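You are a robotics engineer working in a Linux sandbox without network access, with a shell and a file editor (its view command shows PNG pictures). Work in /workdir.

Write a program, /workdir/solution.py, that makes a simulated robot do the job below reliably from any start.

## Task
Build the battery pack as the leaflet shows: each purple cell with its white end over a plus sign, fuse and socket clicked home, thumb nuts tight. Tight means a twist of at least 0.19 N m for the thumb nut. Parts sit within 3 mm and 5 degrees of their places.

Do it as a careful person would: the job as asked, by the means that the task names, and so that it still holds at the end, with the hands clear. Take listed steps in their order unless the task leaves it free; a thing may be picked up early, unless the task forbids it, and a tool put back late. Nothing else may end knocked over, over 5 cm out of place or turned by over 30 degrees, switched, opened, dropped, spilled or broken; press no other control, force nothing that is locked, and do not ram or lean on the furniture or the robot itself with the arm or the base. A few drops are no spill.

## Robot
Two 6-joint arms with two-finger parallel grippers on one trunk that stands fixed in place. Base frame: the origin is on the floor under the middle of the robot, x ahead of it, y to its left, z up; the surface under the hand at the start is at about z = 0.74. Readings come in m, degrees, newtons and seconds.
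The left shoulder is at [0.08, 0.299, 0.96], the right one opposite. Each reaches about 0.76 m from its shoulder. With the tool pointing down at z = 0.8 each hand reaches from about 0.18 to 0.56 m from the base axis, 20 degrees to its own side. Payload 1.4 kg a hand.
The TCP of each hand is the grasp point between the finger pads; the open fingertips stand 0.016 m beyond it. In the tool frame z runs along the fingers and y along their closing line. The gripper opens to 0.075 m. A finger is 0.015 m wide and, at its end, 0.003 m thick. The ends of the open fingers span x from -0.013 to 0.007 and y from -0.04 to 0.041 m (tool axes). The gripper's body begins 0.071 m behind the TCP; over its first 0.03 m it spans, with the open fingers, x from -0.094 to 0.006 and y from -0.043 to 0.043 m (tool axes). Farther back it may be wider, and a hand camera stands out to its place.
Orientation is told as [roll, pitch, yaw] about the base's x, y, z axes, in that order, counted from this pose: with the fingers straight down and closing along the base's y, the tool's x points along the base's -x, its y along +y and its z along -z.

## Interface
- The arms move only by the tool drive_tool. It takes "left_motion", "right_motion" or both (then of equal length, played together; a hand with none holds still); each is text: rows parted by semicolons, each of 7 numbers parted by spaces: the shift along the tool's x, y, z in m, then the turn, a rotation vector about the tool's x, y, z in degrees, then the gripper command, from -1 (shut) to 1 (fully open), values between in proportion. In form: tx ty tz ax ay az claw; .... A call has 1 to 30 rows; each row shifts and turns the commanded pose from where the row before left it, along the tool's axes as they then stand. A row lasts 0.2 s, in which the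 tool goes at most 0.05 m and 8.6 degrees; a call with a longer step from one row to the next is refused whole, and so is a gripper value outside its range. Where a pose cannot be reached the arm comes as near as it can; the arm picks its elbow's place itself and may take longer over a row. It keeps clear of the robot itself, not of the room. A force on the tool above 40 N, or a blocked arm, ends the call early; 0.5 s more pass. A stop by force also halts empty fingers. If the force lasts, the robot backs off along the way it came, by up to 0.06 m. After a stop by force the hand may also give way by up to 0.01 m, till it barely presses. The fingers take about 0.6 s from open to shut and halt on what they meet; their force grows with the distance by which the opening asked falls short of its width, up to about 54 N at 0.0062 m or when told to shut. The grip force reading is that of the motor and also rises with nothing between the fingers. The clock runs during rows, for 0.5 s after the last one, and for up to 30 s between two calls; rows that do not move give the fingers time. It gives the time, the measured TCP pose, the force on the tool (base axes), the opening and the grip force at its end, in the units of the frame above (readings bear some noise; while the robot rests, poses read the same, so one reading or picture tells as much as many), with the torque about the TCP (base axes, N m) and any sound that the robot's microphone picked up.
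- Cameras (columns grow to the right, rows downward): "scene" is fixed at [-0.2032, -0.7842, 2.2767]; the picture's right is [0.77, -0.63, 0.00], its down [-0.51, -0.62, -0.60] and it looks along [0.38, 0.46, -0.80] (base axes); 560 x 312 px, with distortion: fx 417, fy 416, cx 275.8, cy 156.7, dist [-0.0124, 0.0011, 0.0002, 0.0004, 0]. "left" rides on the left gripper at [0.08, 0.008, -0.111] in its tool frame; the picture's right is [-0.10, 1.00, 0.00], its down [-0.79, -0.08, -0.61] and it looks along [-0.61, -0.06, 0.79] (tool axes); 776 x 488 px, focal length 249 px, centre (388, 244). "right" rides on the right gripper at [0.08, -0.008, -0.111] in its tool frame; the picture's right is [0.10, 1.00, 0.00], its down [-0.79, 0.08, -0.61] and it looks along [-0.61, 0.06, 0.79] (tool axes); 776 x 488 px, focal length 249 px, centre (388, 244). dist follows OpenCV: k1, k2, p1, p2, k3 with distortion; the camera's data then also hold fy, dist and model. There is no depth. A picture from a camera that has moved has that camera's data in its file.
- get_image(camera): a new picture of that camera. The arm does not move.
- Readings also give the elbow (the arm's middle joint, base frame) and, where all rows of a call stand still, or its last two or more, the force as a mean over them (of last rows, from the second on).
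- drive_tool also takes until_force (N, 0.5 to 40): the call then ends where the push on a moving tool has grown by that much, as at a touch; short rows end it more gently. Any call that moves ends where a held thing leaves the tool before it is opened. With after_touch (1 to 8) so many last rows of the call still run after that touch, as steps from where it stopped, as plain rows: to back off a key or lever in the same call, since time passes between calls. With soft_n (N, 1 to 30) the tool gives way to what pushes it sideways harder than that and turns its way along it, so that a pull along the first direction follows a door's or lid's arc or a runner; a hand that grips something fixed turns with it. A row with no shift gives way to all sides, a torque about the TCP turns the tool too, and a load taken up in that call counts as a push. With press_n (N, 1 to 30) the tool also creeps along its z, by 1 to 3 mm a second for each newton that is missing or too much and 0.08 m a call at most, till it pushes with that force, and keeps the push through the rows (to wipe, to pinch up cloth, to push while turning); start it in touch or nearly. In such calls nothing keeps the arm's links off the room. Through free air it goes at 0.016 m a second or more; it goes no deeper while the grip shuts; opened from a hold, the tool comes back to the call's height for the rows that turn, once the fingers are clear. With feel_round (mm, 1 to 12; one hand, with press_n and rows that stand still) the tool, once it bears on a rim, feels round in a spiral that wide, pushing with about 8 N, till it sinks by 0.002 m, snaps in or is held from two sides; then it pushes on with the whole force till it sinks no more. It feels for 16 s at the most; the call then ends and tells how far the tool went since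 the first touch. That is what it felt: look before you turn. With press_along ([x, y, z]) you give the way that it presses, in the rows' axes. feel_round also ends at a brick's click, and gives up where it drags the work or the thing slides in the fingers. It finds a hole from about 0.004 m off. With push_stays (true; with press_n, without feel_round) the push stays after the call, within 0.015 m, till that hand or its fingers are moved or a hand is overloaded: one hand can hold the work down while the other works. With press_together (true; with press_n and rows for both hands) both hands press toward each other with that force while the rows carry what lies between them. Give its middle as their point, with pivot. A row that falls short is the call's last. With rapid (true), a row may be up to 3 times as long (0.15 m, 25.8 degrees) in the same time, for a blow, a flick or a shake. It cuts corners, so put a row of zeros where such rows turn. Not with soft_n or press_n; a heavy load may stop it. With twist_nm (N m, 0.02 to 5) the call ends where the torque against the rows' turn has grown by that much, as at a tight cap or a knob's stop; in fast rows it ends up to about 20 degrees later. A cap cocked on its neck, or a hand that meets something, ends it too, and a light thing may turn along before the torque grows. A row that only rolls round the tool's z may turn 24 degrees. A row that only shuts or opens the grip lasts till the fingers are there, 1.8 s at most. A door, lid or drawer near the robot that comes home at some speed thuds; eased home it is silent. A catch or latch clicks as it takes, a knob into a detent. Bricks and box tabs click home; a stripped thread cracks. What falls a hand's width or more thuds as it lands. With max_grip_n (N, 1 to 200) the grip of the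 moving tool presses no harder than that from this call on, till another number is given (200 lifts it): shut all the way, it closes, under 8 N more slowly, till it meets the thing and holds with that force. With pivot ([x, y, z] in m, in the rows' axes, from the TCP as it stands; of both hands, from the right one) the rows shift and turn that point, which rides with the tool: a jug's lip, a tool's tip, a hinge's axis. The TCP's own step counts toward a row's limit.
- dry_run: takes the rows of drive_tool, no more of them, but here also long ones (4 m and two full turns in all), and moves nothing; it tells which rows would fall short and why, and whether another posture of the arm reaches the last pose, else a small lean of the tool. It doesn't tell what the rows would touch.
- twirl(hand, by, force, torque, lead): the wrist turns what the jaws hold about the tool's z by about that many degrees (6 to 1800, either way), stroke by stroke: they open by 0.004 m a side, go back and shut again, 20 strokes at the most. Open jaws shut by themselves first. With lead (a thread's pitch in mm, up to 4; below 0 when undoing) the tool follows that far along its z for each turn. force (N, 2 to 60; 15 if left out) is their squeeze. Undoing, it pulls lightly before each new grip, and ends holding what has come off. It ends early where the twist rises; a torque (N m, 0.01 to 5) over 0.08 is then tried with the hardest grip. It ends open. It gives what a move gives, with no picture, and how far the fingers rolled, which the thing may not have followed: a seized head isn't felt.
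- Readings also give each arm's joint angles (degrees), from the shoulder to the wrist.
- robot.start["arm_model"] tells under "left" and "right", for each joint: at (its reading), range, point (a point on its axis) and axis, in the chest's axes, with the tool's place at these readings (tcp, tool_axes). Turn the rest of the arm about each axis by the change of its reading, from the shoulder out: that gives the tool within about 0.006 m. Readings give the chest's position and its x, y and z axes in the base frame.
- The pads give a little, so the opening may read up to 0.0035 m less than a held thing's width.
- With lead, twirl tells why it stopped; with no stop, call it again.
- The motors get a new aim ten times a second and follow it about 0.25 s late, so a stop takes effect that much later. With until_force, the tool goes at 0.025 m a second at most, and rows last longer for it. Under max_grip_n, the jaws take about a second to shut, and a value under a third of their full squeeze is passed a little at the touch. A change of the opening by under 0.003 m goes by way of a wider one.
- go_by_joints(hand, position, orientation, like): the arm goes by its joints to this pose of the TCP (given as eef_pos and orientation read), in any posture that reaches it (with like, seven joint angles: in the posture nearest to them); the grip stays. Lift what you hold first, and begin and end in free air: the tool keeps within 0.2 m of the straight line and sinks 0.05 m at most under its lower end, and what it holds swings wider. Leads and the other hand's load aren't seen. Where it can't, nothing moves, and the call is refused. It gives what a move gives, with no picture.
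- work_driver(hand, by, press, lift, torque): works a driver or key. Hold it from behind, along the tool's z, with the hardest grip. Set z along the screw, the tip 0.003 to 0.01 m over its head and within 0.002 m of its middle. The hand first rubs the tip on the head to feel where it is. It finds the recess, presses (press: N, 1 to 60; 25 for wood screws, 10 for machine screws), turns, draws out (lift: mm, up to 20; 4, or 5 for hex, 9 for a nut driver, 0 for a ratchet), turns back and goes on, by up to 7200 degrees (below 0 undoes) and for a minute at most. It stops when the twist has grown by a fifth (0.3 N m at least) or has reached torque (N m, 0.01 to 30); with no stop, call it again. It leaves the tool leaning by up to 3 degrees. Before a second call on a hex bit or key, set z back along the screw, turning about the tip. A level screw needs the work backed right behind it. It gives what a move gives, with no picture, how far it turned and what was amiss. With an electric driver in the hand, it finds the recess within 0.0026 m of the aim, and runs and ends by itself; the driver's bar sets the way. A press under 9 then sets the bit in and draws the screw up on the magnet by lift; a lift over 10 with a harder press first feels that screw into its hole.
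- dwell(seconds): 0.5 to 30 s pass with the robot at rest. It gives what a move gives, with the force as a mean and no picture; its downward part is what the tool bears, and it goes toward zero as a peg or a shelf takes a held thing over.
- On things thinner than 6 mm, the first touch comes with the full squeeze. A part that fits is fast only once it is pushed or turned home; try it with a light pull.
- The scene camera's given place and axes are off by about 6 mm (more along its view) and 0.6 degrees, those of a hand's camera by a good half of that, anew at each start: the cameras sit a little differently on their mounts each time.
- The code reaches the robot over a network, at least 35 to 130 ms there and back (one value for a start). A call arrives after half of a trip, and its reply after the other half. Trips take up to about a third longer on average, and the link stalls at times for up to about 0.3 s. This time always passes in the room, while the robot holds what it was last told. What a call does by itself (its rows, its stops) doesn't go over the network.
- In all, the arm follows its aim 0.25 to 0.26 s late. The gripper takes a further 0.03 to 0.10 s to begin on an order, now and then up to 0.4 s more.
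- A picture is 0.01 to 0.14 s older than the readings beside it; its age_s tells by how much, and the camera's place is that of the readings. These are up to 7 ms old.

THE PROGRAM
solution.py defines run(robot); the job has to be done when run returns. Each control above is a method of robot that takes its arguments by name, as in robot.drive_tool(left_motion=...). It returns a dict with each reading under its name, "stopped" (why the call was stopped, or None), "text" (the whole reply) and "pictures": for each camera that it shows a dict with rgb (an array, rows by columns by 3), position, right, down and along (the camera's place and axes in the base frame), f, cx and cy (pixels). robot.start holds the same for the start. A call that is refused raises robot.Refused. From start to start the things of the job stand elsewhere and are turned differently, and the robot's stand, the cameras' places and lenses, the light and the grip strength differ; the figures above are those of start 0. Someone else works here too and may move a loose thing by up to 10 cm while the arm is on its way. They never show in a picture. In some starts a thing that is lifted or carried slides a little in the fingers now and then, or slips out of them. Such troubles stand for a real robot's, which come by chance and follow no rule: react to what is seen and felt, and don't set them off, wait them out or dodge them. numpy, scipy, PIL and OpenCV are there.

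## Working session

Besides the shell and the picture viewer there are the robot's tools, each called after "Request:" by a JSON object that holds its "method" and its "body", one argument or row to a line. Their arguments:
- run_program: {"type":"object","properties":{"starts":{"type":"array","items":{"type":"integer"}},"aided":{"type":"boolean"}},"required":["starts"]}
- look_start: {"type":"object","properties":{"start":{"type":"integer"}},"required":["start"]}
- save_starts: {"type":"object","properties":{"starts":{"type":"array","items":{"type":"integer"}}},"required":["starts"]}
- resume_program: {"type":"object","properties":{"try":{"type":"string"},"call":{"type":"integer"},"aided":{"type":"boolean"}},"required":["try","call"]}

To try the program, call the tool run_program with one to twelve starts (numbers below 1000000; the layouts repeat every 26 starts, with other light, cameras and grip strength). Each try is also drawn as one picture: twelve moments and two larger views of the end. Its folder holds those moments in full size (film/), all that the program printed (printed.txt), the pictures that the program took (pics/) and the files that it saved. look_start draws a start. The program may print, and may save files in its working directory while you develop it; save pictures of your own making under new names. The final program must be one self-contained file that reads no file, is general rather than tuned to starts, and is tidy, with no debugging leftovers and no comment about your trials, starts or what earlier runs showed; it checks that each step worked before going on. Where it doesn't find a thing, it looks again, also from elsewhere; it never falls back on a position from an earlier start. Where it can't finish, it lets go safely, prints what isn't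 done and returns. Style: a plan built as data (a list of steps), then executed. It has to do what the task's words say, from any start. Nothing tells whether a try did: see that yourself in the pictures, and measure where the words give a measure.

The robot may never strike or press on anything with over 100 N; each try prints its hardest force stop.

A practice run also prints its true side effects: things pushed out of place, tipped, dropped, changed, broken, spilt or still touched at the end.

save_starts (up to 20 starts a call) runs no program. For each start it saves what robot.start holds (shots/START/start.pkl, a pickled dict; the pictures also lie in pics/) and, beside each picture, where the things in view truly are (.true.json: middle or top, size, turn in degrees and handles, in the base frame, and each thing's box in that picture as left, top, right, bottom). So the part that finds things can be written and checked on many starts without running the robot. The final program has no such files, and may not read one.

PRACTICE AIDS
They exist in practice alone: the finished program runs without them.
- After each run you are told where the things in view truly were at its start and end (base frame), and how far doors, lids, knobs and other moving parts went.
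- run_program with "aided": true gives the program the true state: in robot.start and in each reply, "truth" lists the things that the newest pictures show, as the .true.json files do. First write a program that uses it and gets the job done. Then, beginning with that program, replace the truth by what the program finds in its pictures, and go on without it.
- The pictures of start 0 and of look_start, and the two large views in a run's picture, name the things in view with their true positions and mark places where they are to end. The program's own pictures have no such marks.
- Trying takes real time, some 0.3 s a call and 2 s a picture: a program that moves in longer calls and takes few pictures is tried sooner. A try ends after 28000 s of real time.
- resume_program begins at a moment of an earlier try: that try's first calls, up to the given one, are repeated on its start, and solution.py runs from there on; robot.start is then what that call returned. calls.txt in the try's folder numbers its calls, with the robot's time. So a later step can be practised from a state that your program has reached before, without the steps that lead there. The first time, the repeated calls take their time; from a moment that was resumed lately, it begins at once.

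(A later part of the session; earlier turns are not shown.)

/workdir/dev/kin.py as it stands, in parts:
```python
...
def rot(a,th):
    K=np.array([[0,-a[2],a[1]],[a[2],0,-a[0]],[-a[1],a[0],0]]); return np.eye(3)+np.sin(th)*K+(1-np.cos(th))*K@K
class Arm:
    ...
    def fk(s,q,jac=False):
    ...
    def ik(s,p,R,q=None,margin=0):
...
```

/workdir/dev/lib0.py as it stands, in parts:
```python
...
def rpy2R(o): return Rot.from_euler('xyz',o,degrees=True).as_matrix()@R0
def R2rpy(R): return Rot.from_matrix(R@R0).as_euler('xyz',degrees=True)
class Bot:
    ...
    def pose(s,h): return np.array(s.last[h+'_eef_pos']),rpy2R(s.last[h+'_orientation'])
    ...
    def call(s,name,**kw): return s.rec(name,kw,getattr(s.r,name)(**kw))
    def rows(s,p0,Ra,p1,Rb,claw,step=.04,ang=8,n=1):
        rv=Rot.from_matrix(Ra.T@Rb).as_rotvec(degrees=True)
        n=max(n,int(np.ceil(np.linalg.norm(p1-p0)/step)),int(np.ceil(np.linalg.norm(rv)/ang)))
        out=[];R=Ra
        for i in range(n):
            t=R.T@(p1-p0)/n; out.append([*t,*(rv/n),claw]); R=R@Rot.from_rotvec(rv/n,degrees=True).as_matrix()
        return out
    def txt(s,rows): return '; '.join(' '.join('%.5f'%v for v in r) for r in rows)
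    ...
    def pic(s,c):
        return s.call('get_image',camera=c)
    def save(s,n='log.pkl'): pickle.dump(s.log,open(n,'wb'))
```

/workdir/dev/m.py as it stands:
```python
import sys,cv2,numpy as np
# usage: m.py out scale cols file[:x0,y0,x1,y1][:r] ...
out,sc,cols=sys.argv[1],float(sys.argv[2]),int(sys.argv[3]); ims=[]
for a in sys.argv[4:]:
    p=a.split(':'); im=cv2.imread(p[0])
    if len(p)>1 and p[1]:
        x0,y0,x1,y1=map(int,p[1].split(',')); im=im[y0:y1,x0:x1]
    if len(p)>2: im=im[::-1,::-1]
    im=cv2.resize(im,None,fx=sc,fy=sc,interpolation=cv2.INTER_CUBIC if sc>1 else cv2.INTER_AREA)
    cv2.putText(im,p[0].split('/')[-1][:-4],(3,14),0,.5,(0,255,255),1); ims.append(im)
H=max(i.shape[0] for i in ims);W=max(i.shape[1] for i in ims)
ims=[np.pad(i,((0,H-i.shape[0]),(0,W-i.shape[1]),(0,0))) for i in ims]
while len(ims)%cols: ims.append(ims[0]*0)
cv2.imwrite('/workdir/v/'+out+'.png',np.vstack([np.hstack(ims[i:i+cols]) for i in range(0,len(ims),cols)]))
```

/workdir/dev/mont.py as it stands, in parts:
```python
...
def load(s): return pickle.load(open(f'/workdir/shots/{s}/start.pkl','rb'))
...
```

```bash
cd /workdir; cat $(ls -d runs/* | tail -1)/printed.txt | cut -c1-130
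```

```text
left cmd [0.4  0.15 0.86] [  0. -10.   0.] err mm [-4.6  0.9  1.6] deg [-0.3  1.  -1. ] F [-1.5, 0.0, -0.3] t 1.8 None []
[0, 0, 0] 1 0 -> [ 1.7 -1.2 -0.1] [-0.01 -0.4   0.4 ] [ 0.1  0.2 -0.2 -0.2  0.2  0.4] [-2.6, 1.3, 0.1] 2.6
[0, 0, 0] 1 0 -> [ 0.1 -0.1  0. ] [0. 0. 0.] [ 0.   0.  -0.1  0.   0.   0. ] [-1.6, 1.0, -0.5] 3.4
[0, 0, 0] 1 0 -> [0.1 0.  0. ] [0. 0. 0.] [0. 0. 0. 0. 0. 0.] [-2.1, 0.3, -0.3] 4.2
[0, 0, 0] 1 10 -> [ 0.2 -0.1  0.1] [0. 0. 0.] [0. 0. 0. 0. 0. 0.] [-1.0, 1.0, 0.4] 7.0
[1, 0, 0] 1 0 -> [ 1.2  0.1 -0.4] [-0.  -0.1  0.1] [-0.1  0.2 -0.2  0.   0.   0. ] [-2.5, 1.4, -0.4] 7.8
[1, 0, 0] 1 0 -> [ 0.7  0.2 -0.3] [-0.   0.   0.1] [-0.1  0.1 -0.1 -0.1  0.   0. ] [-2.5, 0.6, 0.0] 8.7
[1, 0, 0] 1 0 -> [ 1.  -0.3 -0.2] [0. 0. 0.] [ 0.   0.3 -0.3  0.   0.   0. ] [-2.1, 1.2, -0.7] 9.5
[1, 0, 0] 1 0 -> [ 1.4 -0.2  0.4] [-0.1  -0.2   0.08] [-0.1  0.  -0.3  0.   0.   0. ] [-3.0, 1.5, -0.4] 10.3
[1, 0, 0] 1 0 -> [ 1.6 -0.5 -0.3] [0. 0. 0.] [ 0.   0.3 -0.3  0.   0.   0. ] [-2.5, 0.9, 0.9] 11.1
[1, 0, 0] 1 0 -> [0.1 0.  0. ] [0. 0. 0.] [0. 0. 0. 0. 0. 0.] [-2.4, 1.6, 0.2] 11.9
[1, 0, 0] 1 0 -> [ 2.9 -0.2  0.5] [-0.1  -0.3   0.08] [-0.1  0.3 -0.6  0.   0.   0. ] [-1.9, 1.5, 0.1] 12.7
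[1, 0, 0] 1 0 -> [ 1.6 -0.2 -0.1] [-0.1  -0.1   0.08] [-0.1  0.3 -0.3  0.   0.   0. ] [-2.1, 1.9, 0.0] 13.5
[-1, 0, 0] 1 0 -> [ 0.1 -0.3  0.1] [0. 0. 0.] [ 0.   0.  -0.1  0.   0.   0. ] [0.3, -0.2, 0.9] 14.3
[-1, 0, 0] 1 0 -> [-2.   0.9 -1.2] [ 0.2   0.3  -0.07] [ 0.  -0.1  0.4  0.   0.   0. ] [1.9, -1.2, -0.3] 15.1
[-1, 0, 0] 1 0 -> [-2.   0.5 -1.4] [0.1  0.3  0.02] [0.  0.  0.4 0.  0.  0. ] [3.5, -1.4, -0.2] 15.9
[-1, 0, 0] 1 0 -> [-1.3 -0.3 -0.4] [ 0.   0.1 -0.1] [ 0.2 -0.1  0.2  0.   0.   0. ] [2.3, -1.1, -0.2] 16.7
[-1, 0, 0] 1 0 -> [0.1 0.2 0.9] [0. 0. 0.] [ 0.  -0.1  0.   0.   0.   0. ] [4.7, -0.9, 0.2] 17.6
[-1, 0, 0] 1 0 -> [-2.2  0.7 -0.2] [0.1  0.1  0.02] [ 0.  -0.3  0.5  0.   0.   0. ] [2.0, -1.4, 0.3] 18.4
[-1, 0, 0] 1 0 -> [-1.2 -0.1  0.5] [ 0.  -0.  -0.1] [ 0.1 -0.2  0.2  0.1  0.   0. ] [2.6, -1.5, -0.7] 19.2
[-1, 0, 0] 1 0 -> [-1.5  0.6 -0.5] [0.  0.2 0. ] [ 0.  -0.2  0.3 -0.1  0.   0. ] [3.7, -1.7, -0.3] 20.0
[-1, 0, 0] 1 0 -> [-0.7 -0.4 -0.2] [-0.  -0.  -0.1] [ 0.1 -0.1  0.3 -0.1  0.   0. ] [2.5, -0.6, -0.2] 20.8
[-1, 0, 0] 1 0 -> [-1.3 -0.1  0. ] [0. 0. 0.] [ 0.1 -0.2  0.3  0.   0.   0.1] [2.1, -1.5, 0.4] 21.6
[-1, 0, 0] 1 0 -> [-0.8 -0.1 -0.2] [0. 0. 0.] [ 0.  -0.2  0.3 -0.2  0.   0. ] [3.5, -1.5, -0.7] 22.4
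[-1, 0, 0] 1 0 -> [-1.8  0.7  0.6] [0. 0. 0.] [ 0.1 -0.4  0.4 -0.1  0.   0.1] [3.1, -1.4, -0.3] 23.2
[0, 1, 0] 1 0 -> [ 0.6  0.3 -0.1] [0.  0.  0.1] [-0.2  0.1  0.   0.   0.   0. ] [1.3, -0.4, -0.6] 24.1
[0, 1, 0] 1 0 -> [-0.6  0.8 -0.2] [-0.  -0.   0.1] [ 0.  -0.2  0.3 -0.1  0.   0. ] [1.5, -1.5, -0.1] 25.0
[0, 1, 0] 1 0 -> [0.7 0.9 0.5] [-0.  -0.1  0.1] [-0.2 -0.1  0.  -0.1  0.  -0.1] [1.7, -1.1, 0.2] 25.8
[0, 1, 0] 1 0 -> [-0.5  0.3 -0.2] [0. 0. 0.] [0.  0.  0.1 0.  0.  0. ] [3.3, -1.4, -0.8] 26.6
[0, 1, 0] 1 0 -> [ 0.3  0.6 -0.3] [0.  0.  0.1] [-0.1  0.   0.1  0.   0.   0. ] [3.0, -1.9, -1.1] 27.4
[0, 1, 0] 1 0 -> [-0.2  1.4 -0.1] [-0.  -0.   0.2] [-0.2 -0.1  0.2 -0.1  0.   0. ] [2.5, -2.1, -1.0] 28.2
[0, 1, 0] 1 0 -> [0.1 1.6 0.6] [ 0.  -0.1  0.2] [-0.3 -0.2  0.1  0.   0.   0. ] [2.6, -1.9, -0.4] 29.0
[0, 1, 0] 1 0 -> [-0.1  0.8 -0.3] [-0.   0.1  0.1] [ 0.  -0.1  0.1 -0.1  0.   0. ] [3.1, -2.1, 0.0] 29.8
[0, -1, 0] 1 0 -> [-0.1 -0.3  0. ] [ 0.  -0.  -0.1] [0.  0.1 0.  0.  0.  0. ] [2.5, -0.4, -0.1] 30.6
[0, -1, 0] 1 0 -> [-0.3 -0.8 -0.1] [-0.   0.  -0.1] [0.1 0.  0.  0.  0.  0. ] [-0.7, 0.0, -0.7] 31.4
[0, -1, 0] 1 0 -> [ 0.  -0.7 -0.3] [ 0.   0.  -0.1] [0.1 0.  0.  0.  0.  0. ] [-0.8, 0.0, -0.5] 32.2
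[0, -1, 0] 1 0 -> [ 0.2 -0.7  0.6] [ 0.  -0.1 -0. ] [ 0.1  0.  -0.1  0.   0.   0. ] [-1.1, 1.3, -1.0] 33.0
[0, -1, 0] 1 0 -> [-0.4 -1.2  0.1] [-0.   0.  -0.2] [0.2 0.  0.  0.  0.  0. ] [-2.4, 0.3, -0.4] 33.9
[0, -1, 0] 1 0 -> [ 1.2 -1.7  0.8] [-0.1  -0.3  -0.12] [ 0.2  0.1 -0.3  0.   0.   0.1] [-1.2, 0.9, -0.4] 34.7
[0, -1, 0] 1 0 -> [-0.1 -0.5  0.1] [-0.1   0.   -0.12] [ 0.1  0.  -0.1  0.   0.   0. ] [-1.4, 1.6, 0.2] 35.5
[0, -1, 0] 1 0 -> [ 1.2 -1.5  0.9] [-0.  -0.2 -0.1] [ 0.1  0.  -0.2  0.   0.   0. ] [-2.7, 2.0, 0.0] 36.3
[0, -1, 0] 1 0 -> [-0.5 -1.1 -0.4] [ 0.   0.  -0.1] [ 0.2  0.1 -0.1  0.   0.1  0.1] [-3.0, 2.2, 0.4] 37.1
[0, -1, 0] 1 0 -> [-0.4 -1.  -0.2] [ 0.   0.1 -0. ] [0.2 0.  0.  0.  0.  0.2] [-2.1, 1.8, -0.3] 37.9
[0, -1, 0] 1 0 -> [ 0.3 -0.7 -0.1] [-0.1   0.    0.08] [ 0.   0.1 -0.1  0.   0.   0.1] [-2.7, 1.6, 0.4] 38.7
[0, -1, 0] 1 0 -> [ 0.5 -1.4  0.5] [-0.  -0.2  0. ] [ 0.2  0.1 -0.2  0.   0.   0.1] [-1.1, 2.0, -0.1] 39.5
[0, 0, 1] 1 0 -> [ 0.9 -0.4  0.5] [-0.1  -0.1  -0.02] [ 0.   0.  -0.2  0.   0.   0.1] [-2.6, 0.6, 0.3] 40.3
[0, 0, 1] 1 0 -> [ 0.1 -0.1  0.2] [-0.  -0.1 -0. ] [0. 0. 0. 0. 0. 0.] [-1.6, 1.8, -0.4] 41.1
[0, 0, 1] 1 0 -> [ 0.3 -0.1  1.1] [0. 0. 0.] [ 0.   0.  -0.2  0.3  0.   0. ] [-1.6, 0.8, -0.7] 41.9
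[0, 0, 1] 1 0 -> [ 0.2 -0.3  1.1] [0. 0. 0.] [ 0.   0.  -0.2  0.2  0.   0. ] [-2.1, 0.4, -1.1] 42.7
[0, 0, 1] 1 0 -> [0.3 0.1 0.8] [0. 0. 0.] [ 0.  -0.1 -0.2  0.2  0.   0. ] [-1.1, 1.5, -1.0] 43.5
[0, 0, 1] 1 0 -> [-0.9  0.5  0.5] [0.1  0.3  0.02] [ 0.   0.  -0.1  0.3  0.   0. ] [-1.3, 0.4, -1.8] 44.4
[0, 0, 1] 1 0 -> [-0.1  0.1  0.1] [0. 0. 0.] [0.  0.  0.  0.1 0.  0. ] [-0.3, -0.4, -1.7] 45.2
[0, 0, 1] 1 0 -> [-0.5  0.3  0.6] [0.1  0.1  0.02] [ 0.  -0.1 -0.1  0.3  0.   0. ] [1.0, -0.6, -1.5] 46.0
[0, 0, -1] 1 0 -> [ 0.9 -0.8  0.9] [-0.1  -0.1  -0.02] [ 0.   0.1 -0.3  0.1  0.   0. ] [-0.5, -1.0, -1.0] 46.8
[0, 0, -1] 1 0 -> [-0.1 -0.1 -0.2] [0. 0. 0.] [0.  0.  0.1 0.  0.  0. ] [2.4, -1.4, 0.3] 47.6
[0, 0, -1] 1 0 -> [-0.9  0.5 -0.5] [0.1  0.1  0.02] [ 0.   0.   0.1 -0.1  0.   0. ] [1.7, -0.4, 0.9] 48.4
[0, 0, -1] 1 0 -> [ 0.   0.1 -0.2] [ 0.   0.1 -0. ] [0. 0. 0. 0. 0. 0.] [-0.4, 0.1, 0.1] 49.2
[0, 0, -1] 1 0 -> [-0.7  0.6 -1. ] [0.1  0.1  0.02] [0.  0.  0.2 0.  0.  0. ] [0.1, 0.0, 1.0] 50.0
[0, 0, -1] 1 0 -> [-0.8 -0.3 -1. ] [0. 0. 0.] [ 0.   0.   0.3 -0.2  0.   0. ] [0.7, 0.5, 0.9] 50.9
[0, 0, -1] 1 0 -> [ 0.3  0.4 -0.7] [0. 0. 0.] [ 0.   0.1  0.1 -0.3  0.   0. ] [0.3, -0.5, 1.2] 51.7
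[0, 0, -1] 1 0 -> [ 0.  -0.7 -1.2] [-0.1  -0.1  -0.02] [ 0.1  0.   0.2 -0.3  0.   0. ] [-0.5, -0.2, 1.3] 52.5
[0, 0, -1] 1 0 -> [ 0.2 -0.1 -0.1] [0. 0. 0.] [0. 0. 0. 0. 0. 0.] [0.6, -0.2, 1.3] 53.3
[0, 0, -1] 1 0 -> [ 0.3  0.8 -1.3] [0.  0.  0.1] [-0.1  0.1  0.1 -0.3  0.   0. ] [-0.5, 0.4, 1.1] 54.1
[0, 0, -1] 1 0 -> [ 0.2 -0.7 -1. ] [-0.  -0.  -0.1] [ 0.   0.2  0.1 -0.2  0.   0. ] [-0.4, 0.8, 0.6] 54.9
[0, 0, -1] 1 0 -> [-0.4 -0.2 -1.3] [0. 0. 0.] [ 0.1  0.1  0.2 -0.2  0.   0. ] [-0.3, -0.1, 1.0] 55.7
[10, 0, 0] 1 0 -> [11.9 -1.1 -0.7] [-0.3  -0.7   0.45] [-0.6  1.7 -2.4 -0.1  0.   0. ] [-2.7, 1.5, 1.0] 56.5
[10, 0, 0] 1 0 -> [11.2 -0.5 -0.1] [-0.1  -0.2   0.48] [-0.5  1.9 -3.   0.8  0.  -0.1] [-2.3, 0.6, 0.4] 57.3
[-10, 0, 0] 1 0 -> [-13.8   2.8  -2.6] [ 0.68  1.4  -0.28] [ 0.3 -1.2  2.5  0.3  0.   0. ] [4.2, -0.8, -0.8] 58.1
[-10, 0, 0] 1 0 -> [-10.7   0.6  -0.4] [ 0.   0.2 -0.5] [ 0.6 -1.9  3.  -0.9  0.   0.1] [2.0, -1.1, 0.2] 59.0
[0, 10, 0] 1 0 -> [-0.6  8.2  0.7] [ 0.  -0.2  0.9] [-1.1 -1.   1.3 -0.5  0.  -0.2] [2.3, -1.2, 0.8] 59.8
[0, 10, 0] 1 0 -> [ 1.2 11.3 -0.5] [ 0.1  -0.1   0.12] [-1.6 -0.6  1.1 -0.6  0.  -1.4] [2.3, -1.1, -0.7] 60.6
[0, -10, 0] 1 0 -> [ 1.4 -9.4  2.4] [-0.29 -0.7  -1.25] [ 1.3  0.1 -0.8 -0.1  0.   0. ] [-2.6, 1.5, -0.4] 61.4
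[0, -10, 0] 1 0 -> [  1.8 -11.4  -0.6] [-0.3  -0.3  -0.15] [ 1.4  1.  -1.3  0.   0.   1.3] [-2.0, 1.1, -0.2] 62.2
[0, 0, 10] 1 0 -> [-0.5  0.   7. ] [0.1  0.2  0.22] [ 0.  -0.5 -1.   1.7  0.   0.2] [1.0, -0.2, -1.6] 63.0
[0, 0, 10] 1 0 -> [-0.2 -0.6  9.6] [0.  0.1 0. ] [ 0.1 -0.6 -1.4  2.   0.   0.1] [0.4, 0.2, -1.7] 63.8
[0, 0, -10] 1 0 -> [-2.4  0.9 -5. ] [0.2  0.5  0.03] [ 0.   0.3  0.8 -0.5  0.   0. ] [-0.2, 0.6, 1.0] 64.6
[0, 0, -10] 1 0 -> [-1.1  1.1 -9.8] [0.1  0.1  0.02] [ 0.   0.5  1.5 -2.   0.   0. ] [-0.3, 0.5, 0.4] 65.4
```

```bash
cd /workdir; cat > solution.py <<'E'
import sys; sys.path.insert(0,'/workdir/dev')
from kin import *
np.set_printoptions(suppress=True,precision=2,linewidth=150)
def run(robot):
    b=Bot(robot); rng=np.random.default_rng(1)
    def go(h,p,R):
        a=b.cmd[h]; rows=b.rows(*a,np.array(p),R,b.claw[h])+[[0]*6+[b.claw[h]]]*2
        for i in range(0,len(rows),30): r=b.call('drive_tool',**{h+'_motion':b.txt(rows[i:i+30])})
        b.cmd[h]=(np.array(p),R); b.log[-1][1]['cmd']=b.cmd[h]
        e=np.linalg.norm(b.pose(h)[0]-p)
        if e>.012 or r['stopped']: print('off',h,p,R2rpy(R),e,r['stopped']); b.cmd[h]=b.pose(h)
    for h,sg in(('left',1),('right',-1)):
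        arm=Arm(robot.start,h); home=b.cmd[h]; P=[]
        arm.rng[2,0]=np.radians(20)
        while len(P)<55:
            k=len(P)
            if k<38: p=np.array([rng.uniform(.36,.50),sg*rng.uniform(-.12,.17),rng.uniform(.835,.88)])
            else: p=np.array([rng.uniform(.25,.55),sg*rng.uniform(.1,.45),rng.uniform(.85,.95)])
            az=np.degrees(np.arctan2(p[1]-.3*sg,p[0]-.06))
            yaw=rng.uniform(-100,100) if k<38 else -sg*rng.uniform(0,90)
            R=Rot.from_euler('z',yaw,degrees=True).as_matrix()@rpy2R([rng.uniform(-10,10),rng.uniform(-15,20),0])
            q,e=arm.ik(p,R,margin=np.radians(6))
            if e<1e-4: P.append((q,p,R))
        q=arm.q0
        while P:
            i=int(np.argmin([np.abs(x[0]-q).sum() for x in P])); q,p,R=P.pop(i)
            b.claw[h]=[1,1,1,0,-.5,-1][len(P)%6]
            go(h,p,R); b.pic(h)
        b.claw[h]=1; go(h,*home)
    b.save()
E
```

```text
(no output)
```

Request:
{"method": "run_program", "body": {
  "starts": [5]
}}

```text
start 5: the program ran to its end; ended at 217 s after 222 calls; force stops 0; side effects: none; picture: runs/005_start5/film.png
truly, at the start (base frame, m): battery cell middle [0.321, 0.379, 0.753], turned -82.0 degrees; battery cell middle [0.326, 0.338, 0.753], turned -82.0 degrees; battery cell middle [0.332, 0.296, 0.753], turned -82.0 degrees; battery cell middle [0.335, 0.096, 0.749], turned -163.0 degrees; battery cell middle [0.238, 0.393, 0.753], turned -19.0 degrees; battery cell middle [0.247, 0.326, 0.753], turned -82.0 degrees; battery cell middle [0.253, 0.285, 0.753], turned -82.0 degrees; battery cell middle [0.259, 0.243, 0.753], turned -82.0 degrees; contact plate middle [0.488, 0.329, 0.761], turned -95.0 degrees; contact plate middle [0.532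, 0.325, 0.761], turned -95.0 degrees; control board middle [0.176, -0.157, 0.75], turned 80.0 degrees; hold-down bar middle [0.252, -0.315, 0.747], turned -98.0 degrees; pack lid middle [0.258, 0.017, 0.759], turned -90.0 degrees; fuse middle [0.438, -0.271, 0.75], turned -15.0 degrees; output socket middle [0.456, -0.392, 0.762], turned -22.0 degrees; thumb nut middle [0.396, -0.184, 0.748], turned 125.0 degrees
truly, at the end (base frame, m): battery cell middle [0.321, 0.379, 0.753], turned -82.0 degrees; battery cell middle [0.326, 0.338, 0.753], turned -82.0 degrees; battery cell middle [0.332, 0.296, 0.753], turned -82.0 degrees; battery cell middle [0.335, 0.096, 0.749], turned -163.0 degrees; battery cell middle [0.238, 0.393, 0.753], turned -19.0 degrees; battery cell middle [0.247, 0.326, 0.753], turned -82.0 degrees; battery cell middle [0.253, 0.285, 0.753], turned -82.0 degrees; battery cell middle [0.259, 0.243, 0.753], turned -82.0 degrees; contact plate middle [0.488, 0.329, 0.761], turned -95.0 degrees; contact plate middle [0.532, 0.325, 0.761], turned -95.0 degrees; control board middle [0.176, -0.157, 0.75], turned 80.0 degrees; hold-down bar middle [0.252, -0.315, 0.747], turned -98.0 degrees; pack lid middle [0.258, 0.017, 0.759], turned -90.0 degrees; fuse middle [0.438, -0.271, 0.75], turned -15.0 degrees; output socket middle [0.456, -0.392, 0.762], turned -22.0 degrees; thumb nut middle [0.396, -0.184, 0.748], turned 125.0 degrees
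```

```bash
cd /workdir; cat $(ls -d runs/* | tail -1)/printed.txt | cut -c1-130; cd $(ls -d runs/* | tail -1)/pics; ls *.png | wc -l; python3 ../../../dev/m.py a 0.33 7 $(ls *left.png | sed -n '2,57p')
```

```text
113
```

View /workdir/v/a.png

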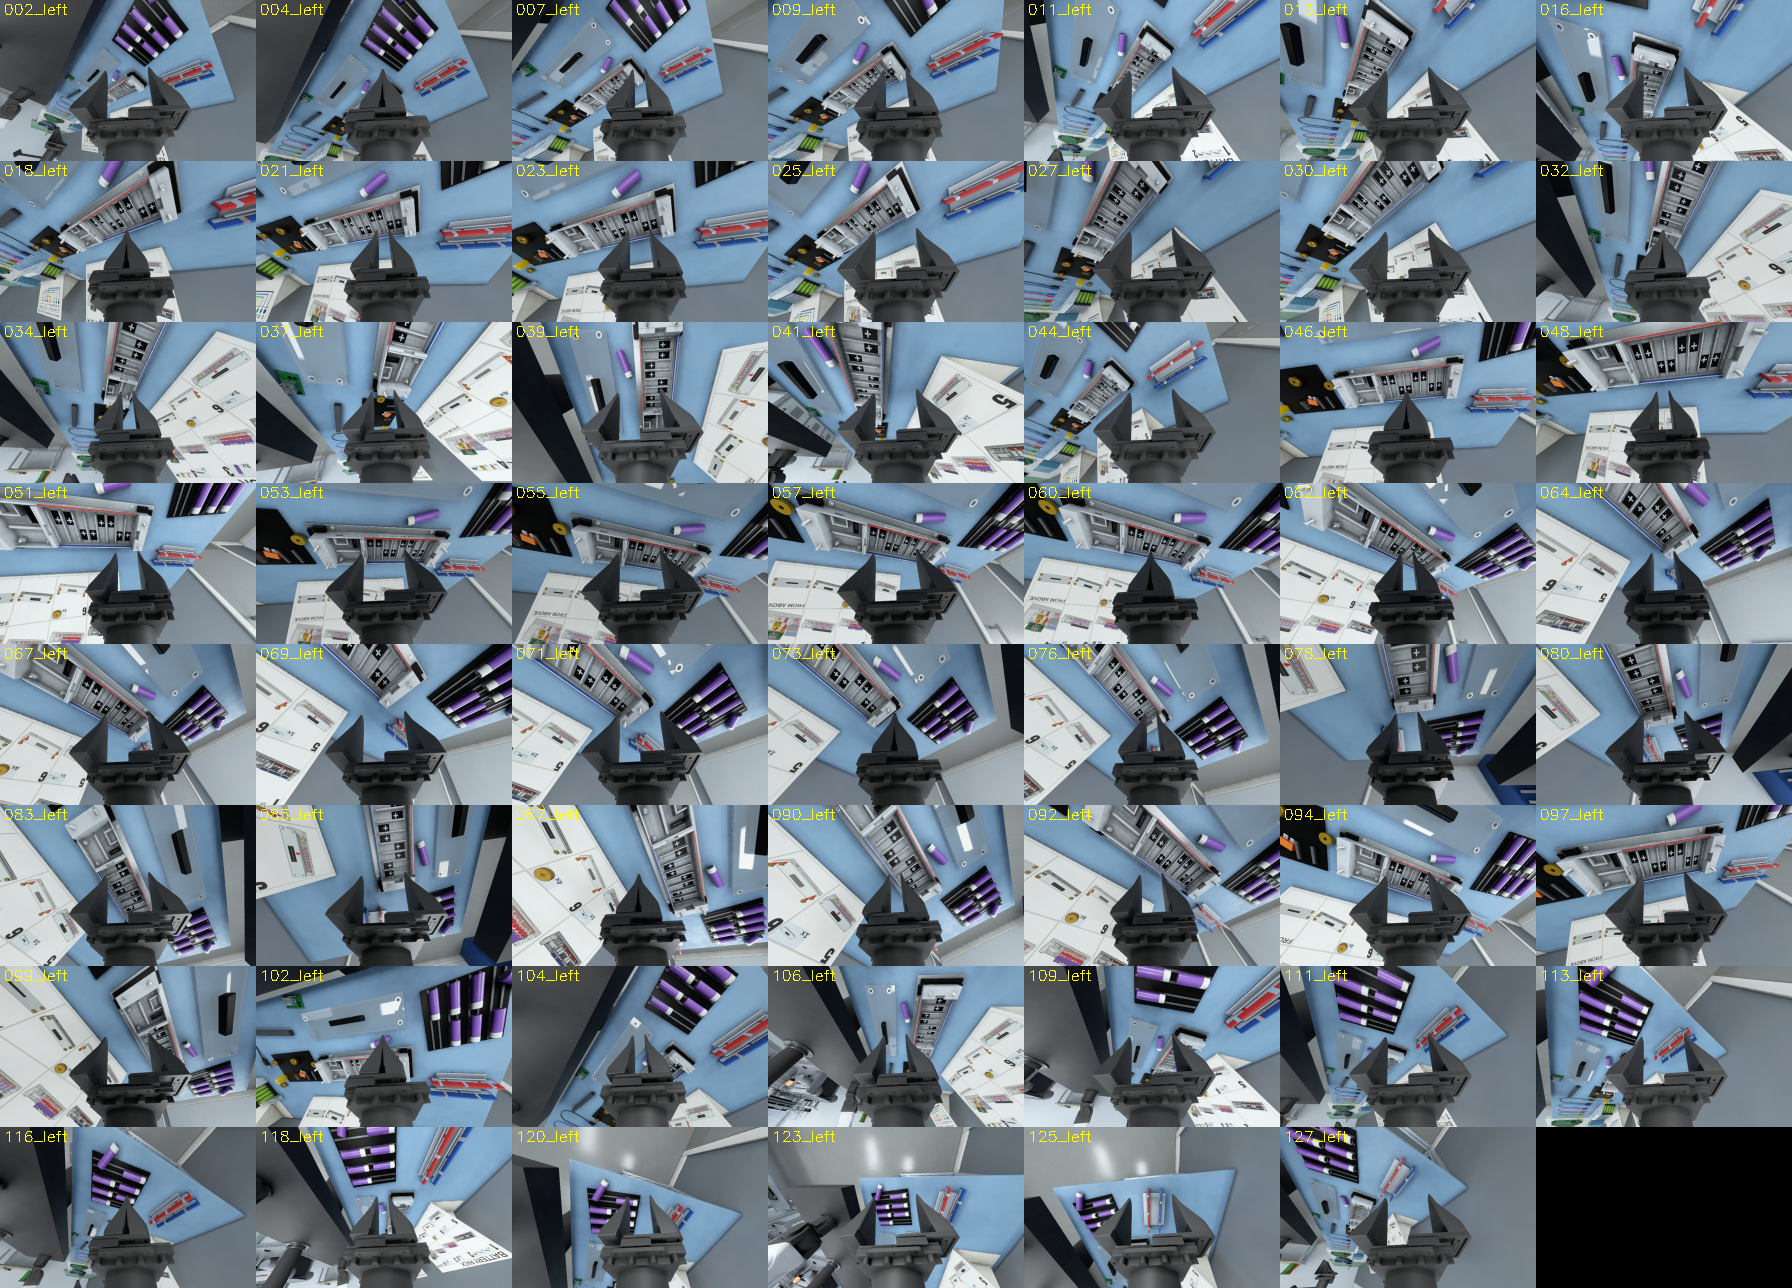

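```bash
cd /workdir; cat > dev/ba.py <<'E'
import numpy as np,cv2,pickle,sys
from scipy.spatial.transform import Rotation as Rot
from scipy.optimize import least_squares
from scipy.sparse import lil_matrix,coo_matrix
import scipy.sparse as sp, scipy.sparse.linalg as spl
def views(run):
    L=pickle.load(open(f'/workdir/runs/{run}/log.pkl','rb')); V=[]
    for n,k,r in L:
        if n=='get_image':
            h=k['camera']; p=r['pictures'][h]
            R=Rot.from_matrix(np.array([p['right'],p['down'],p['along']]).T).as_matrix()
            V.append(dict(h=h,rgb=p['rgb'],R=R,t=np.array(p['position']),f=p['f'],rd={a:b for a,b in last.items() if a not in('pictures','text')},cmd=lk.get('cmd')))
        else: last=r; lk=k
    return V
def gmask(V,h):
    S=np.array([v['rgb'].max(2) for v in V if v['h']==h]); m=(np.percentile(S,90,axis=0)<95).astype('u1')
    m[215:,180:600]=1; return cv2.dilate(m,np.ones((9,9)))
def feats(v,m):
    sift=cv2.SIFT_create(contrastThreshold=.02); g=cv2.cvtColor(v['rgb'],cv2.COLOR_RGB2GRAY)
    K=np.array([[v['f'],0,388],[0,v['f'],244],[0,0,1]]); out=[]
    # table plane and leaflet plane
    for o,ex,ey,W,Hh in(([.75,.5,.76],[0,-1,0],[-1,0,0],1500,900),([.80,.25,.98],[0,-1,0],[-.57,0,-.82],700,480)):
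        res=.0007; H=K@v['R'].T@np.c_[np.array(ex)*res,np.array(ey)*res,np.array(o)-v['t']]
        w=cv2.warpPerspective(g,H,(W,Hh),flags=cv2.WARP_INVERSE_MAP|cv2.INTER_CUBIC)
        mm=cv2.warpPerspective(1-m,H,(W,Hh),flags=cv2.WARP_INVERSE_MAP|cv2.INTER_NEAREST)
        X,Y=np.meshgrid(np.arange(W),np.arange(Hh)); z=H[2,0]*X+H[2,1]*Y+H[2,2]; mm[(z<.03)|(z>.35)]=0
        mm=cv2.erode(mm,np.ones((9,9)))
        k,d=sift.detectAndCompute(w,mm)
        if not k: continue
        uv=np.array([a.pt for a in k])-.25; ok=np.array([a.size<14 for a in k]); ph=np.c_[uv,np.ones(len(uv))]@H.T
        out.append((ph[ok,:2]/ph[ok,2:],d[ok],(np.array(o)+res*(uv[:,:1]*ex+uv[:,1:]*ey))[ok]))
    return [np.vstack(x) for x in zip(*out)]
def tracks(V):
    M={h:gmask(V,h) for h in set(v['h'] for v in V)}; F=[feats(v,M[v['h']]) for v in V]
    par={}
    def find(a):
        while par.setdefault(a,a)!=a: a=par[a]
        return a
    for i in range(len(V)):
        for j in range(i):
            a,b=F[i],F[j]; D=((a[1]**2).sum(1)[:,None]+(b[1]**2).sum(1)-2*a[1]@b[1].T)
            D[((a[2]**2).sum(1)[:,None]+(b[2]**2).sum(1)-2*a[2]@b[2].T)>.05**2]=1e6
            k=np.argpartition(D,1,axis=1)[:,:2]; r=np.arange(len(D)); d=D[r[:,None],k]
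            ok=(d[:,0]<.5*d[:,1])&(d[:,0]<200**2)&(D.argmin(0)[k[:,0]]==r)
            if ok.sum()<20: continue
            ia=r[ok];ib=k[ok,0]; K=np.array([[249.2,0,388],[0,249.2,244],[0,0,1]])
            E,inl=cv2.findEssentialMat(a[0][ia],b[0][ib],K,cv2.RANSAC,.999,.7)
            if inl is None or inl.sum()<15: continue
            for x,y in zip(ia[inl[:,0]>0],ib[inl[:,0]>0]): par[find((i,x))]=find((j,y))
    T={}
    for a in list(par): T.setdefault(find(a),[]).append(a)
    T=[t for t in T.values() if len(t)>=3 and len({a[0] for a in t})==len(t)]
    ci=np.array([a[0] for t in T for a in t]);pi=np.array([n for n,t in enumerate(T) for a in t]);uv=np.array([F[a[0]][0][a[1]] for t in T for a in t])
    X=np.array([np.mean([F[a[0]][2][a[1]] for a in t],0) for t in T]); return ci,pi,uv,X
def solve(V,ci,pi,uv,X):
    R=np.array([v['R'] for v in V]);t=np.array([v['t'] for v in V]);R_=R.copy();t_=t.copy();n=len(V);hand=np.array([v['h']=='right' for v in V])*1
    I=np.array([[249.2,387.5,243.5,0]]*2); X0=X.copy()
    for it in range(40):
        P=np.einsum('nji,nj->ni',R[ci],X[pi]-t[ci]); x=P[:,:2]/P[:,2:]; k=I[hand[ci]]; r2=(x**2).sum(1,keepdims=True)
        e=x*(1+k[:,3:]*r2)*k[:,:1]+k[:,1:3]-uv; c=max(.6,20*.7**it); w=1/(1+(e**2).sum(1)/c**2); w[P[:,2]<.02]=0
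        Jp=np.zeros((len(e),2,3));Jp[:,0,0]=Jp[:,1,1]=1;Jp[:,:,2]=-x;Jp*=(k[:,0]/P[:,2])[:,None,None]
        JX=np.einsum('nij,nkj->nik',Jp,R[ci]); JR=np.cross(JX,(X[pi]-t[ci])[:,None])
        JI=np.zeros((len(e),2,4));JI[:,:,0]=x;JI[:,0,1]=JI[:,1,2]=1;JI[:,:,3]=x*r2*k[:,:1]
        if it<15: JI*=0
        Jd=np.concatenate([-JX,JR,JI,JX],2)*w[:,None,None]
        col=np.c_[ci[:,None]*6+np.arange(6),6*n+hand[ci][:,None]*4+np.arange(4),6*n+8+pi[:,None]*3+np.arange(3)]
        N=6*n+8+3*len(X)
        A=coo_matrix((Jd.ravel(),(np.repeat(np.arange(2*len(e)),13),np.repeat(col,2,0).ravel())),shape=(2*len(e),N)).tocsr()
        pw=np.r_[np.tile([.3/.01]*3+[.3/.05]*3,n),[.01]*8,[3]*(3*len(X))]**2
        pr=np.r_[np.c_[t-t_,Rot.from_matrix(R@R_.transpose(0,2,1)).as_rotvec()].ravel(),np.zeros(8+3*len(X))]
        H=(A.T@A+sp.diags(pw)).tocsc(); g=A.T@(e*w[:,None]).ravel()+pw*pr; m=6*n+8
        B=H[:m,m:];C=H[m:,m:].tobsr((3,3));C.sort_indices();Ci=sp.bsr_matrix((np.linalg.inv(C.data),C.indices,C.indptr))
        BC=B@Ci; dc=-np.linalg.solve((H[:m,:m]-BC@B.T).toarray(),g[:m]-BC@g[m:]); dx=-(Ci@(g[m:]+B.T@dc))
        d=dc[:6*n].reshape(n,6);t+=d[:,:3];R=Rot.from_rotvec(d[:,3:]).as_matrix()@R;I+=dc[6*n:].reshape(2,4);X=X+dx.reshape(-1,3)
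    en=np.linalg.norm(e,axis=1); print('median',np.median(en),'inl',(en<1).mean(),I)
    return R,t,X,np.bincount(ci,en<1,n)
if __name__=='__main__':
    np.set_printoptions(suppress=True,precision=3,linewidth=150)
    run=sys.argv[1];V=views(run)
    try: T=pickle.load(open(f'/workdir/runs/{run}/tr.pkl','rb'))
    except: T=tracks(V); pickle.dump(T,open(f'/workdir/runs/{run}/tr.pkl','wb'))
    print(len(T[0]),len(T[3])); R,t,X,cnt=solve(V,*T); print(cnt)
    pickle.dump((R,t,X,cnt),open(f'/workdir/runs/{run}/ba.pkl','wb'))
E
cd dev; time python3 ba.py 005_start5
```

```text
18060 3364
median 0.15778315156178024 inl 0.8518272425249169 [[249.249 387.412 243.308  -0.   ]
 [249.187 387.335 243.505  -0.   ]]
[  1.   2.  14.  25.  21.  16.  59.  79. 140. 117.  83.  66.  50. 364. 360. 215. 296. 112.   0. 116. 101. 136. 107. 130. 202. 195. 272. 322. 220.
 324. 283. 262. 312. 109. 155. 237. 133. 223. 159. 279. 160. 107. 194.   7.   5. 199.  17.  14.  15.   8.   3.   0.   0.   0.   0.  19.  30.  29.
 256. 274. 209. 250. 158. 255.  63.  50.   0.  66. 232. 266.  74.  86.  94. 172. 248. 315. 240. 341. 288. 245. 352. 148. 234. 161.  40. 144. 135.
 197.  76. 115. 258. 179. 107.  98. 244.  29. 206.   0.   2.  69. 237. 214. 290. 254.  19.   0.   0.  46. 218.  26.]
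real	3m51.550s
user	6m0.332s
sys	0m27.338s
```

```bash
cd /workdir/dev; cat > fit1.py <<'E'
from kin import *
from ba import views
from scipy.optimize import least_squares
np.set_printoptions(suppress=True,precision=2,linewidth=170)
run='005_start5';V=views(run);R,t,X,cnt=pickle.load(open(f'../runs/{run}/ba.pkl','rb'))
st=pickle.load(open('../shots/5/start.pkl','rb'))
D={}
for h in('left','right'):
    a=Arm(st,h); d=[]; qp=a.q0
    for i,v in enumerate(V):
        if v['h']!=h: continue
        q=np.radians(np.array(v['rd'][h+'_joint angles'])[J]); p=np.array(v['rd'][h+'_eef_pos']);Q=rpy2R(v['rd'][h+'_orientation'])
        _,_,Jm,A,P=a.fk(q,True); qc,_=a.ik(*v['cmd'],q)
        # gravity torques: masses at the elbow, wrist, hand
        pts=[(2,P[2]*.5+P[1]*.5,.8),(3,P[3]*.5+P[2]*.5,1.0),(4,P[4],.4),(5,P[5],.4),(6,p+Q@[-.04,0,-.10],.7)]
        tau=np.array([sum(m*9.81*np.cross(x-P[j],[0,0,-1])@A[j] for k,x,m in pts if k>j) for j in range(6)])
        if cnt[i]>45: d.append(dict(q=q,A=A,P=P,tau=tau,sg=np.sign(q-qp),Rr=v['R'],tr=v['t'],R=R[i],t=t[i],qc=qc,Q=Q,p=p,i=i))
        qp=q
    D[h]=d
def pred(e,x):
    dq=x[:6]+x[12:18]*e['tau']+x[18:24]*e['sg']+x[24:30]*np.tanh(e['tau']/.05)
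    Rc=e['Rr']@Rot.from_rotvec(x[9:12]).as_matrix(); tc=e['tr']+e['Q']@x[6:9]
    for j in range(5,-1,-1):
        M=rot(e['A'][j],dq[j]); Rc=M@Rc; tc=e['P'][j]+M@(tc-e['P'][j])
    return Rc,tc
def res(z,use):
    out=[];G=Rot.from_rotvec(z[3:6]).as_matrix()
    for k,h in enumerate(D):
        x=z[7+30*k:37+30*k]*use
        for e in D[h]:
            Rc,tc=pred(e,x); c=np.array([.42,0,.76]); out.append(np.r_[(c+G@(e['t']-c)*(1+z[6])+z[:3]-tc)*1e3,Rot.from_matrix(G@e['R']@Rc.T).as_rotvec(degrees=True)*3])
    return np.array(out)
if __name__=='__main__':
  for name,use in(('none',[]),('offs',range(12)),('+grav',range(18)),('+back',range(24)),('grav+gsign',[*range(18),*range(24,30)]),('all',range(30))):
    u=np.zeros(30);u[list(use)]=1
    s=least_squares(lambda z:np.r_[res(z,u).ravel(),z[7:]*10],np.zeros(67),loss='soft_l1');r=res(s.x,u)/[1,1,1,3,3,3]
    print(name,'rms',np.sqrt((r**2).mean(0)),'scale',s.x[6]*100,s.x[:6]*1e3)
    if name in('all','+grav'):
      for k in range(2):
        x=s.x[7+30*k:37+30*k]; print('  off',np.degrees(x[:6]),'cam',x[6:9]*1e3,np.degrees(x[9:12]),'\n  grav',np.degrees(x[12:18]),'back',np.degrees(x[18:24]),'gs',np.degrees(x[24:]))
  for h in D:
    E=np.degrees([e['q']-e['qc'] for e in D[h]]);S=np.array([e['sg'] for e in D[h]]);T=np.array([e['tau'] for e in D[h]])
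    for j in range(6):
        M=np.c_[np.ones(len(E)),S[:,j],T[:,j]];c=np.linalg.lstsq(M,E[:,j],rcond=None)[0];print(h,j,'track',c,(E[:,j]-M@c).std().round(2),'tau',T[:,j].min().round(2),T[:,j].max().round(2))
E
time python3 fit1.py
```

```text
none rms [7.81 4.72 3.01 1.57 1.03 3.27] scale -0.13667947255701726 [-3.1  -1.01  0.02 -4.02  0.91 14.85]
offs rms [0.62 0.77 0.55 0.16 0.21 0.13] scale 1.1648570078710125 [-10.73   4.32  -7.67   3.43  31.36  39.29]
+grav rms [0.62 0.75 0.51 0.09 0.11 0.12] scale 1.0279583692755132 [-11.32   4.03  -9.69   2.86  33.86  38.86]
  off [-0.26  1.55 -0.07  1.75 -0.21 -0.11] cam [-1.31  1.6  -2.22] [ 0.05 -0.1  -0.1 ] 
  grav [ 0.   -0.02  0.01  0.98  1.5   0.17] back [-0. -0. -0. -0. -0.  0.] gs [-0.  0. -0. -0. -0.  0.]
  off [ 0.9   0.67 -0.27  0.6   0.35 -2.55] cam [-0.02 -5.95  2.43] [-0.13  1.1  -2.12] 
  grav [-0.    0.01  0.15  0.98  1.16  0.55] back [0. 0. 0. 0. 0. 0.] gs [0. 0. 0. 0. 0. 0.]
+back rms [0.54 0.73 0.35 0.07 0.1  0.1 ] scale 1.0337681414021946 [-11.06   4.45  -8.79   4.33  33.1   39.04]
grav+gsign rms [0.62 0.75 0.5  0.09 0.12 0.12] scale 1.0313861349432198 [-11.24   4.04  -9.63   2.85  33.56  38.8 ]
all rms [0.53 0.73 0.34 0.07 0.09 0.1 ] scale 1.0341847614547917 [-10.95   4.45  -8.65   4.26  32.67  39.01]
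  off [-0.27  0.53  0.36  1.95 -0.1  -0.19] cam [-1.31  1.42 -2.24] [ 0.03 -0.06 -0.16] 
  grav [-0.    0.02 -0.18  0.98  0.35  0.01] back [-0.04 -0.09 -0.03 -0.03 -0.07 -0.07] gs [0.   0.53 0.36 0.03 0.09 0.11]
  off [ 0.9   0.2   0.11  0.75  0.33 -2.45] cam [-0.07 -6.18  2.68] [-0.17  1.17 -2.19] 
  grav [-0.    0.03  0.01  0.89 -0.14  0.02] back [-0.   -0.06  0.01 -0.05 -0.08 -0.06] gs [-0.    0.2   0.11  0.01  0.1   0.4 ]
left 0 track [ 0.07 -0.05  0.  ] 0.08 tau 0.0 0.0
left 1 track [-0.17 -0.27  0.03] 0.18 tau 7.17 12.13
left 2 track [-0.5  -0.09  0.06] 0.3 tau 4.58 5.5
left 3 track [ 0.03 -0.36  0.51] 0.21 tau -0.15 0.6
left 4 track [ 0.07 -0.42  0.93] 0.13 tau -0.13 0.22
left 5 track [-0.05 -0.65  5.02] 0.13 tau -0.0 0.0
right 0 track [-0.04  0.    0.  ] 0.08 tau 0.0 0.0
right 1 track [ 0.12 -0.24 -0.02] 0.19 tau 5.08 11.23
right 2 track [-2.11 -0.09  0.46] 0.3 tau 4.39 5.27
right 3 track [-0.06 -0.36  0.27] 0.29 tau -0.16 0.47
right 4 track [ 0.07 -0.38 -0.03] 0.19 tau -0.15 0.22
right 5 track [ 0.06 -0.48  0.76] 0.17 tau -0.0 0.0
real	1m14.514s
user	1m19.953s
sys	0m0.268s
```

```bash
cd /workdir/dev; cat > fixba.py <<'E'
from fit1 import *
u=np.zeros(30);u[:18]=1
s=least_squares(lambda z:np.r_[res(z,u).ravel(),z[7:]*10],np.zeros(67),loss='soft_l1');z=s.x
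G=Rot.from_rotvec(z[3:6]).as_matrix();c=np.array([.42,0,.76]);f=lambda t:c+(t-c)@G.T*(1+z[6])+z[:3]
for i,v in enumerate(V): v.update(Rr=v['R'],tr=v['t'],R=G@R[i],t=f(t[i]),cnt=cnt[i],i=i)
pickle.dump((V,f(X)),open('v5.pkl','wb'))
E
python3 fixba.py; cat > look.py <<'E'
import pickle,numpy as np,cv2
def proj(v,P):
    c=(np.asarray(P)-v['t'])@v['R']; return c[...,:2]/c[...,2:]*v['f']+[387.5,243.5]
def virt(v,target,W,H,res,up=(0,0,1)):
    "re-aimed upright pinhole view; res = metres per pixel at the target"
    a=np.array(target)-v['t'];d=np.linalg.norm(a);a/=d;r=np.cross(a,up);r/=np.linalg.norm(r);dn=np.cross(a,r);f=d/res
    R=np.c_[r,dn,a];K=np.array([[v['f'],0,387.5],[0,v['f'],243.5],[0,0,1]]);K2=np.array([[f,0,W/2],[0,f,H/2],[0,0,1]])
    im=cv2.warpPerspective(v['rgb'],K@v['R'].T@R@np.linalg.inv(K2),(W,H),flags=cv2.WARP_INVERSE_MAP|cv2.INTER_LANCZOS4)
    return im,lambda P:(lambda c:c[...,:2]/c[...,2:]*f+[W/2,H/2])((np.asarray(P)-v['t'])@R)
def sheet(ims,cols,name):
    while len(ims)%cols: ims.append(ims[0]*0)
    cv2.imwrite(f'/workdir/v/{name}.png',np.vstack([np.hstack(ims[i:i+cols]) for i in range(0,len(ims),cols)])[...,::-1])
def best(V,target,n,sep=25):
    out=[]
    for v in sorted(V,key=lambda v:np.linalg.norm(v['t']-target)):
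        c=(np.array(target)-v['t'])@v['R'];uv=proj(v,target)
        if v.get('cnt',99)<45 or c[2]<0 or not(70<uv[0]<706 and 50<uv[1]<200): continue
        a=(v['t']-target)/np.linalg.norm(v['t']-target)
        if all(a@b<np.cos(np.radians(sep)) for _,b in out): out.append((v,a))
    return [v for v,_ in out[:n]]
E
python3 -c "
from look import *
V,X=pickle.load(open('v5.pkl','rb'))
ims=[]
T=np.array([.425,-.095,.765])
for v in best(V,T,6,18):
    im,_=virt(v,T,800,600,.00017); cv2.putText(im,'%d %s'%(v['i'],(v['t']-T).round(3)),(5,20),0,.6,(255,255,0),2); ims.append(im)
sheet(ims,2,'a')
"
```

```text
(no output)
```

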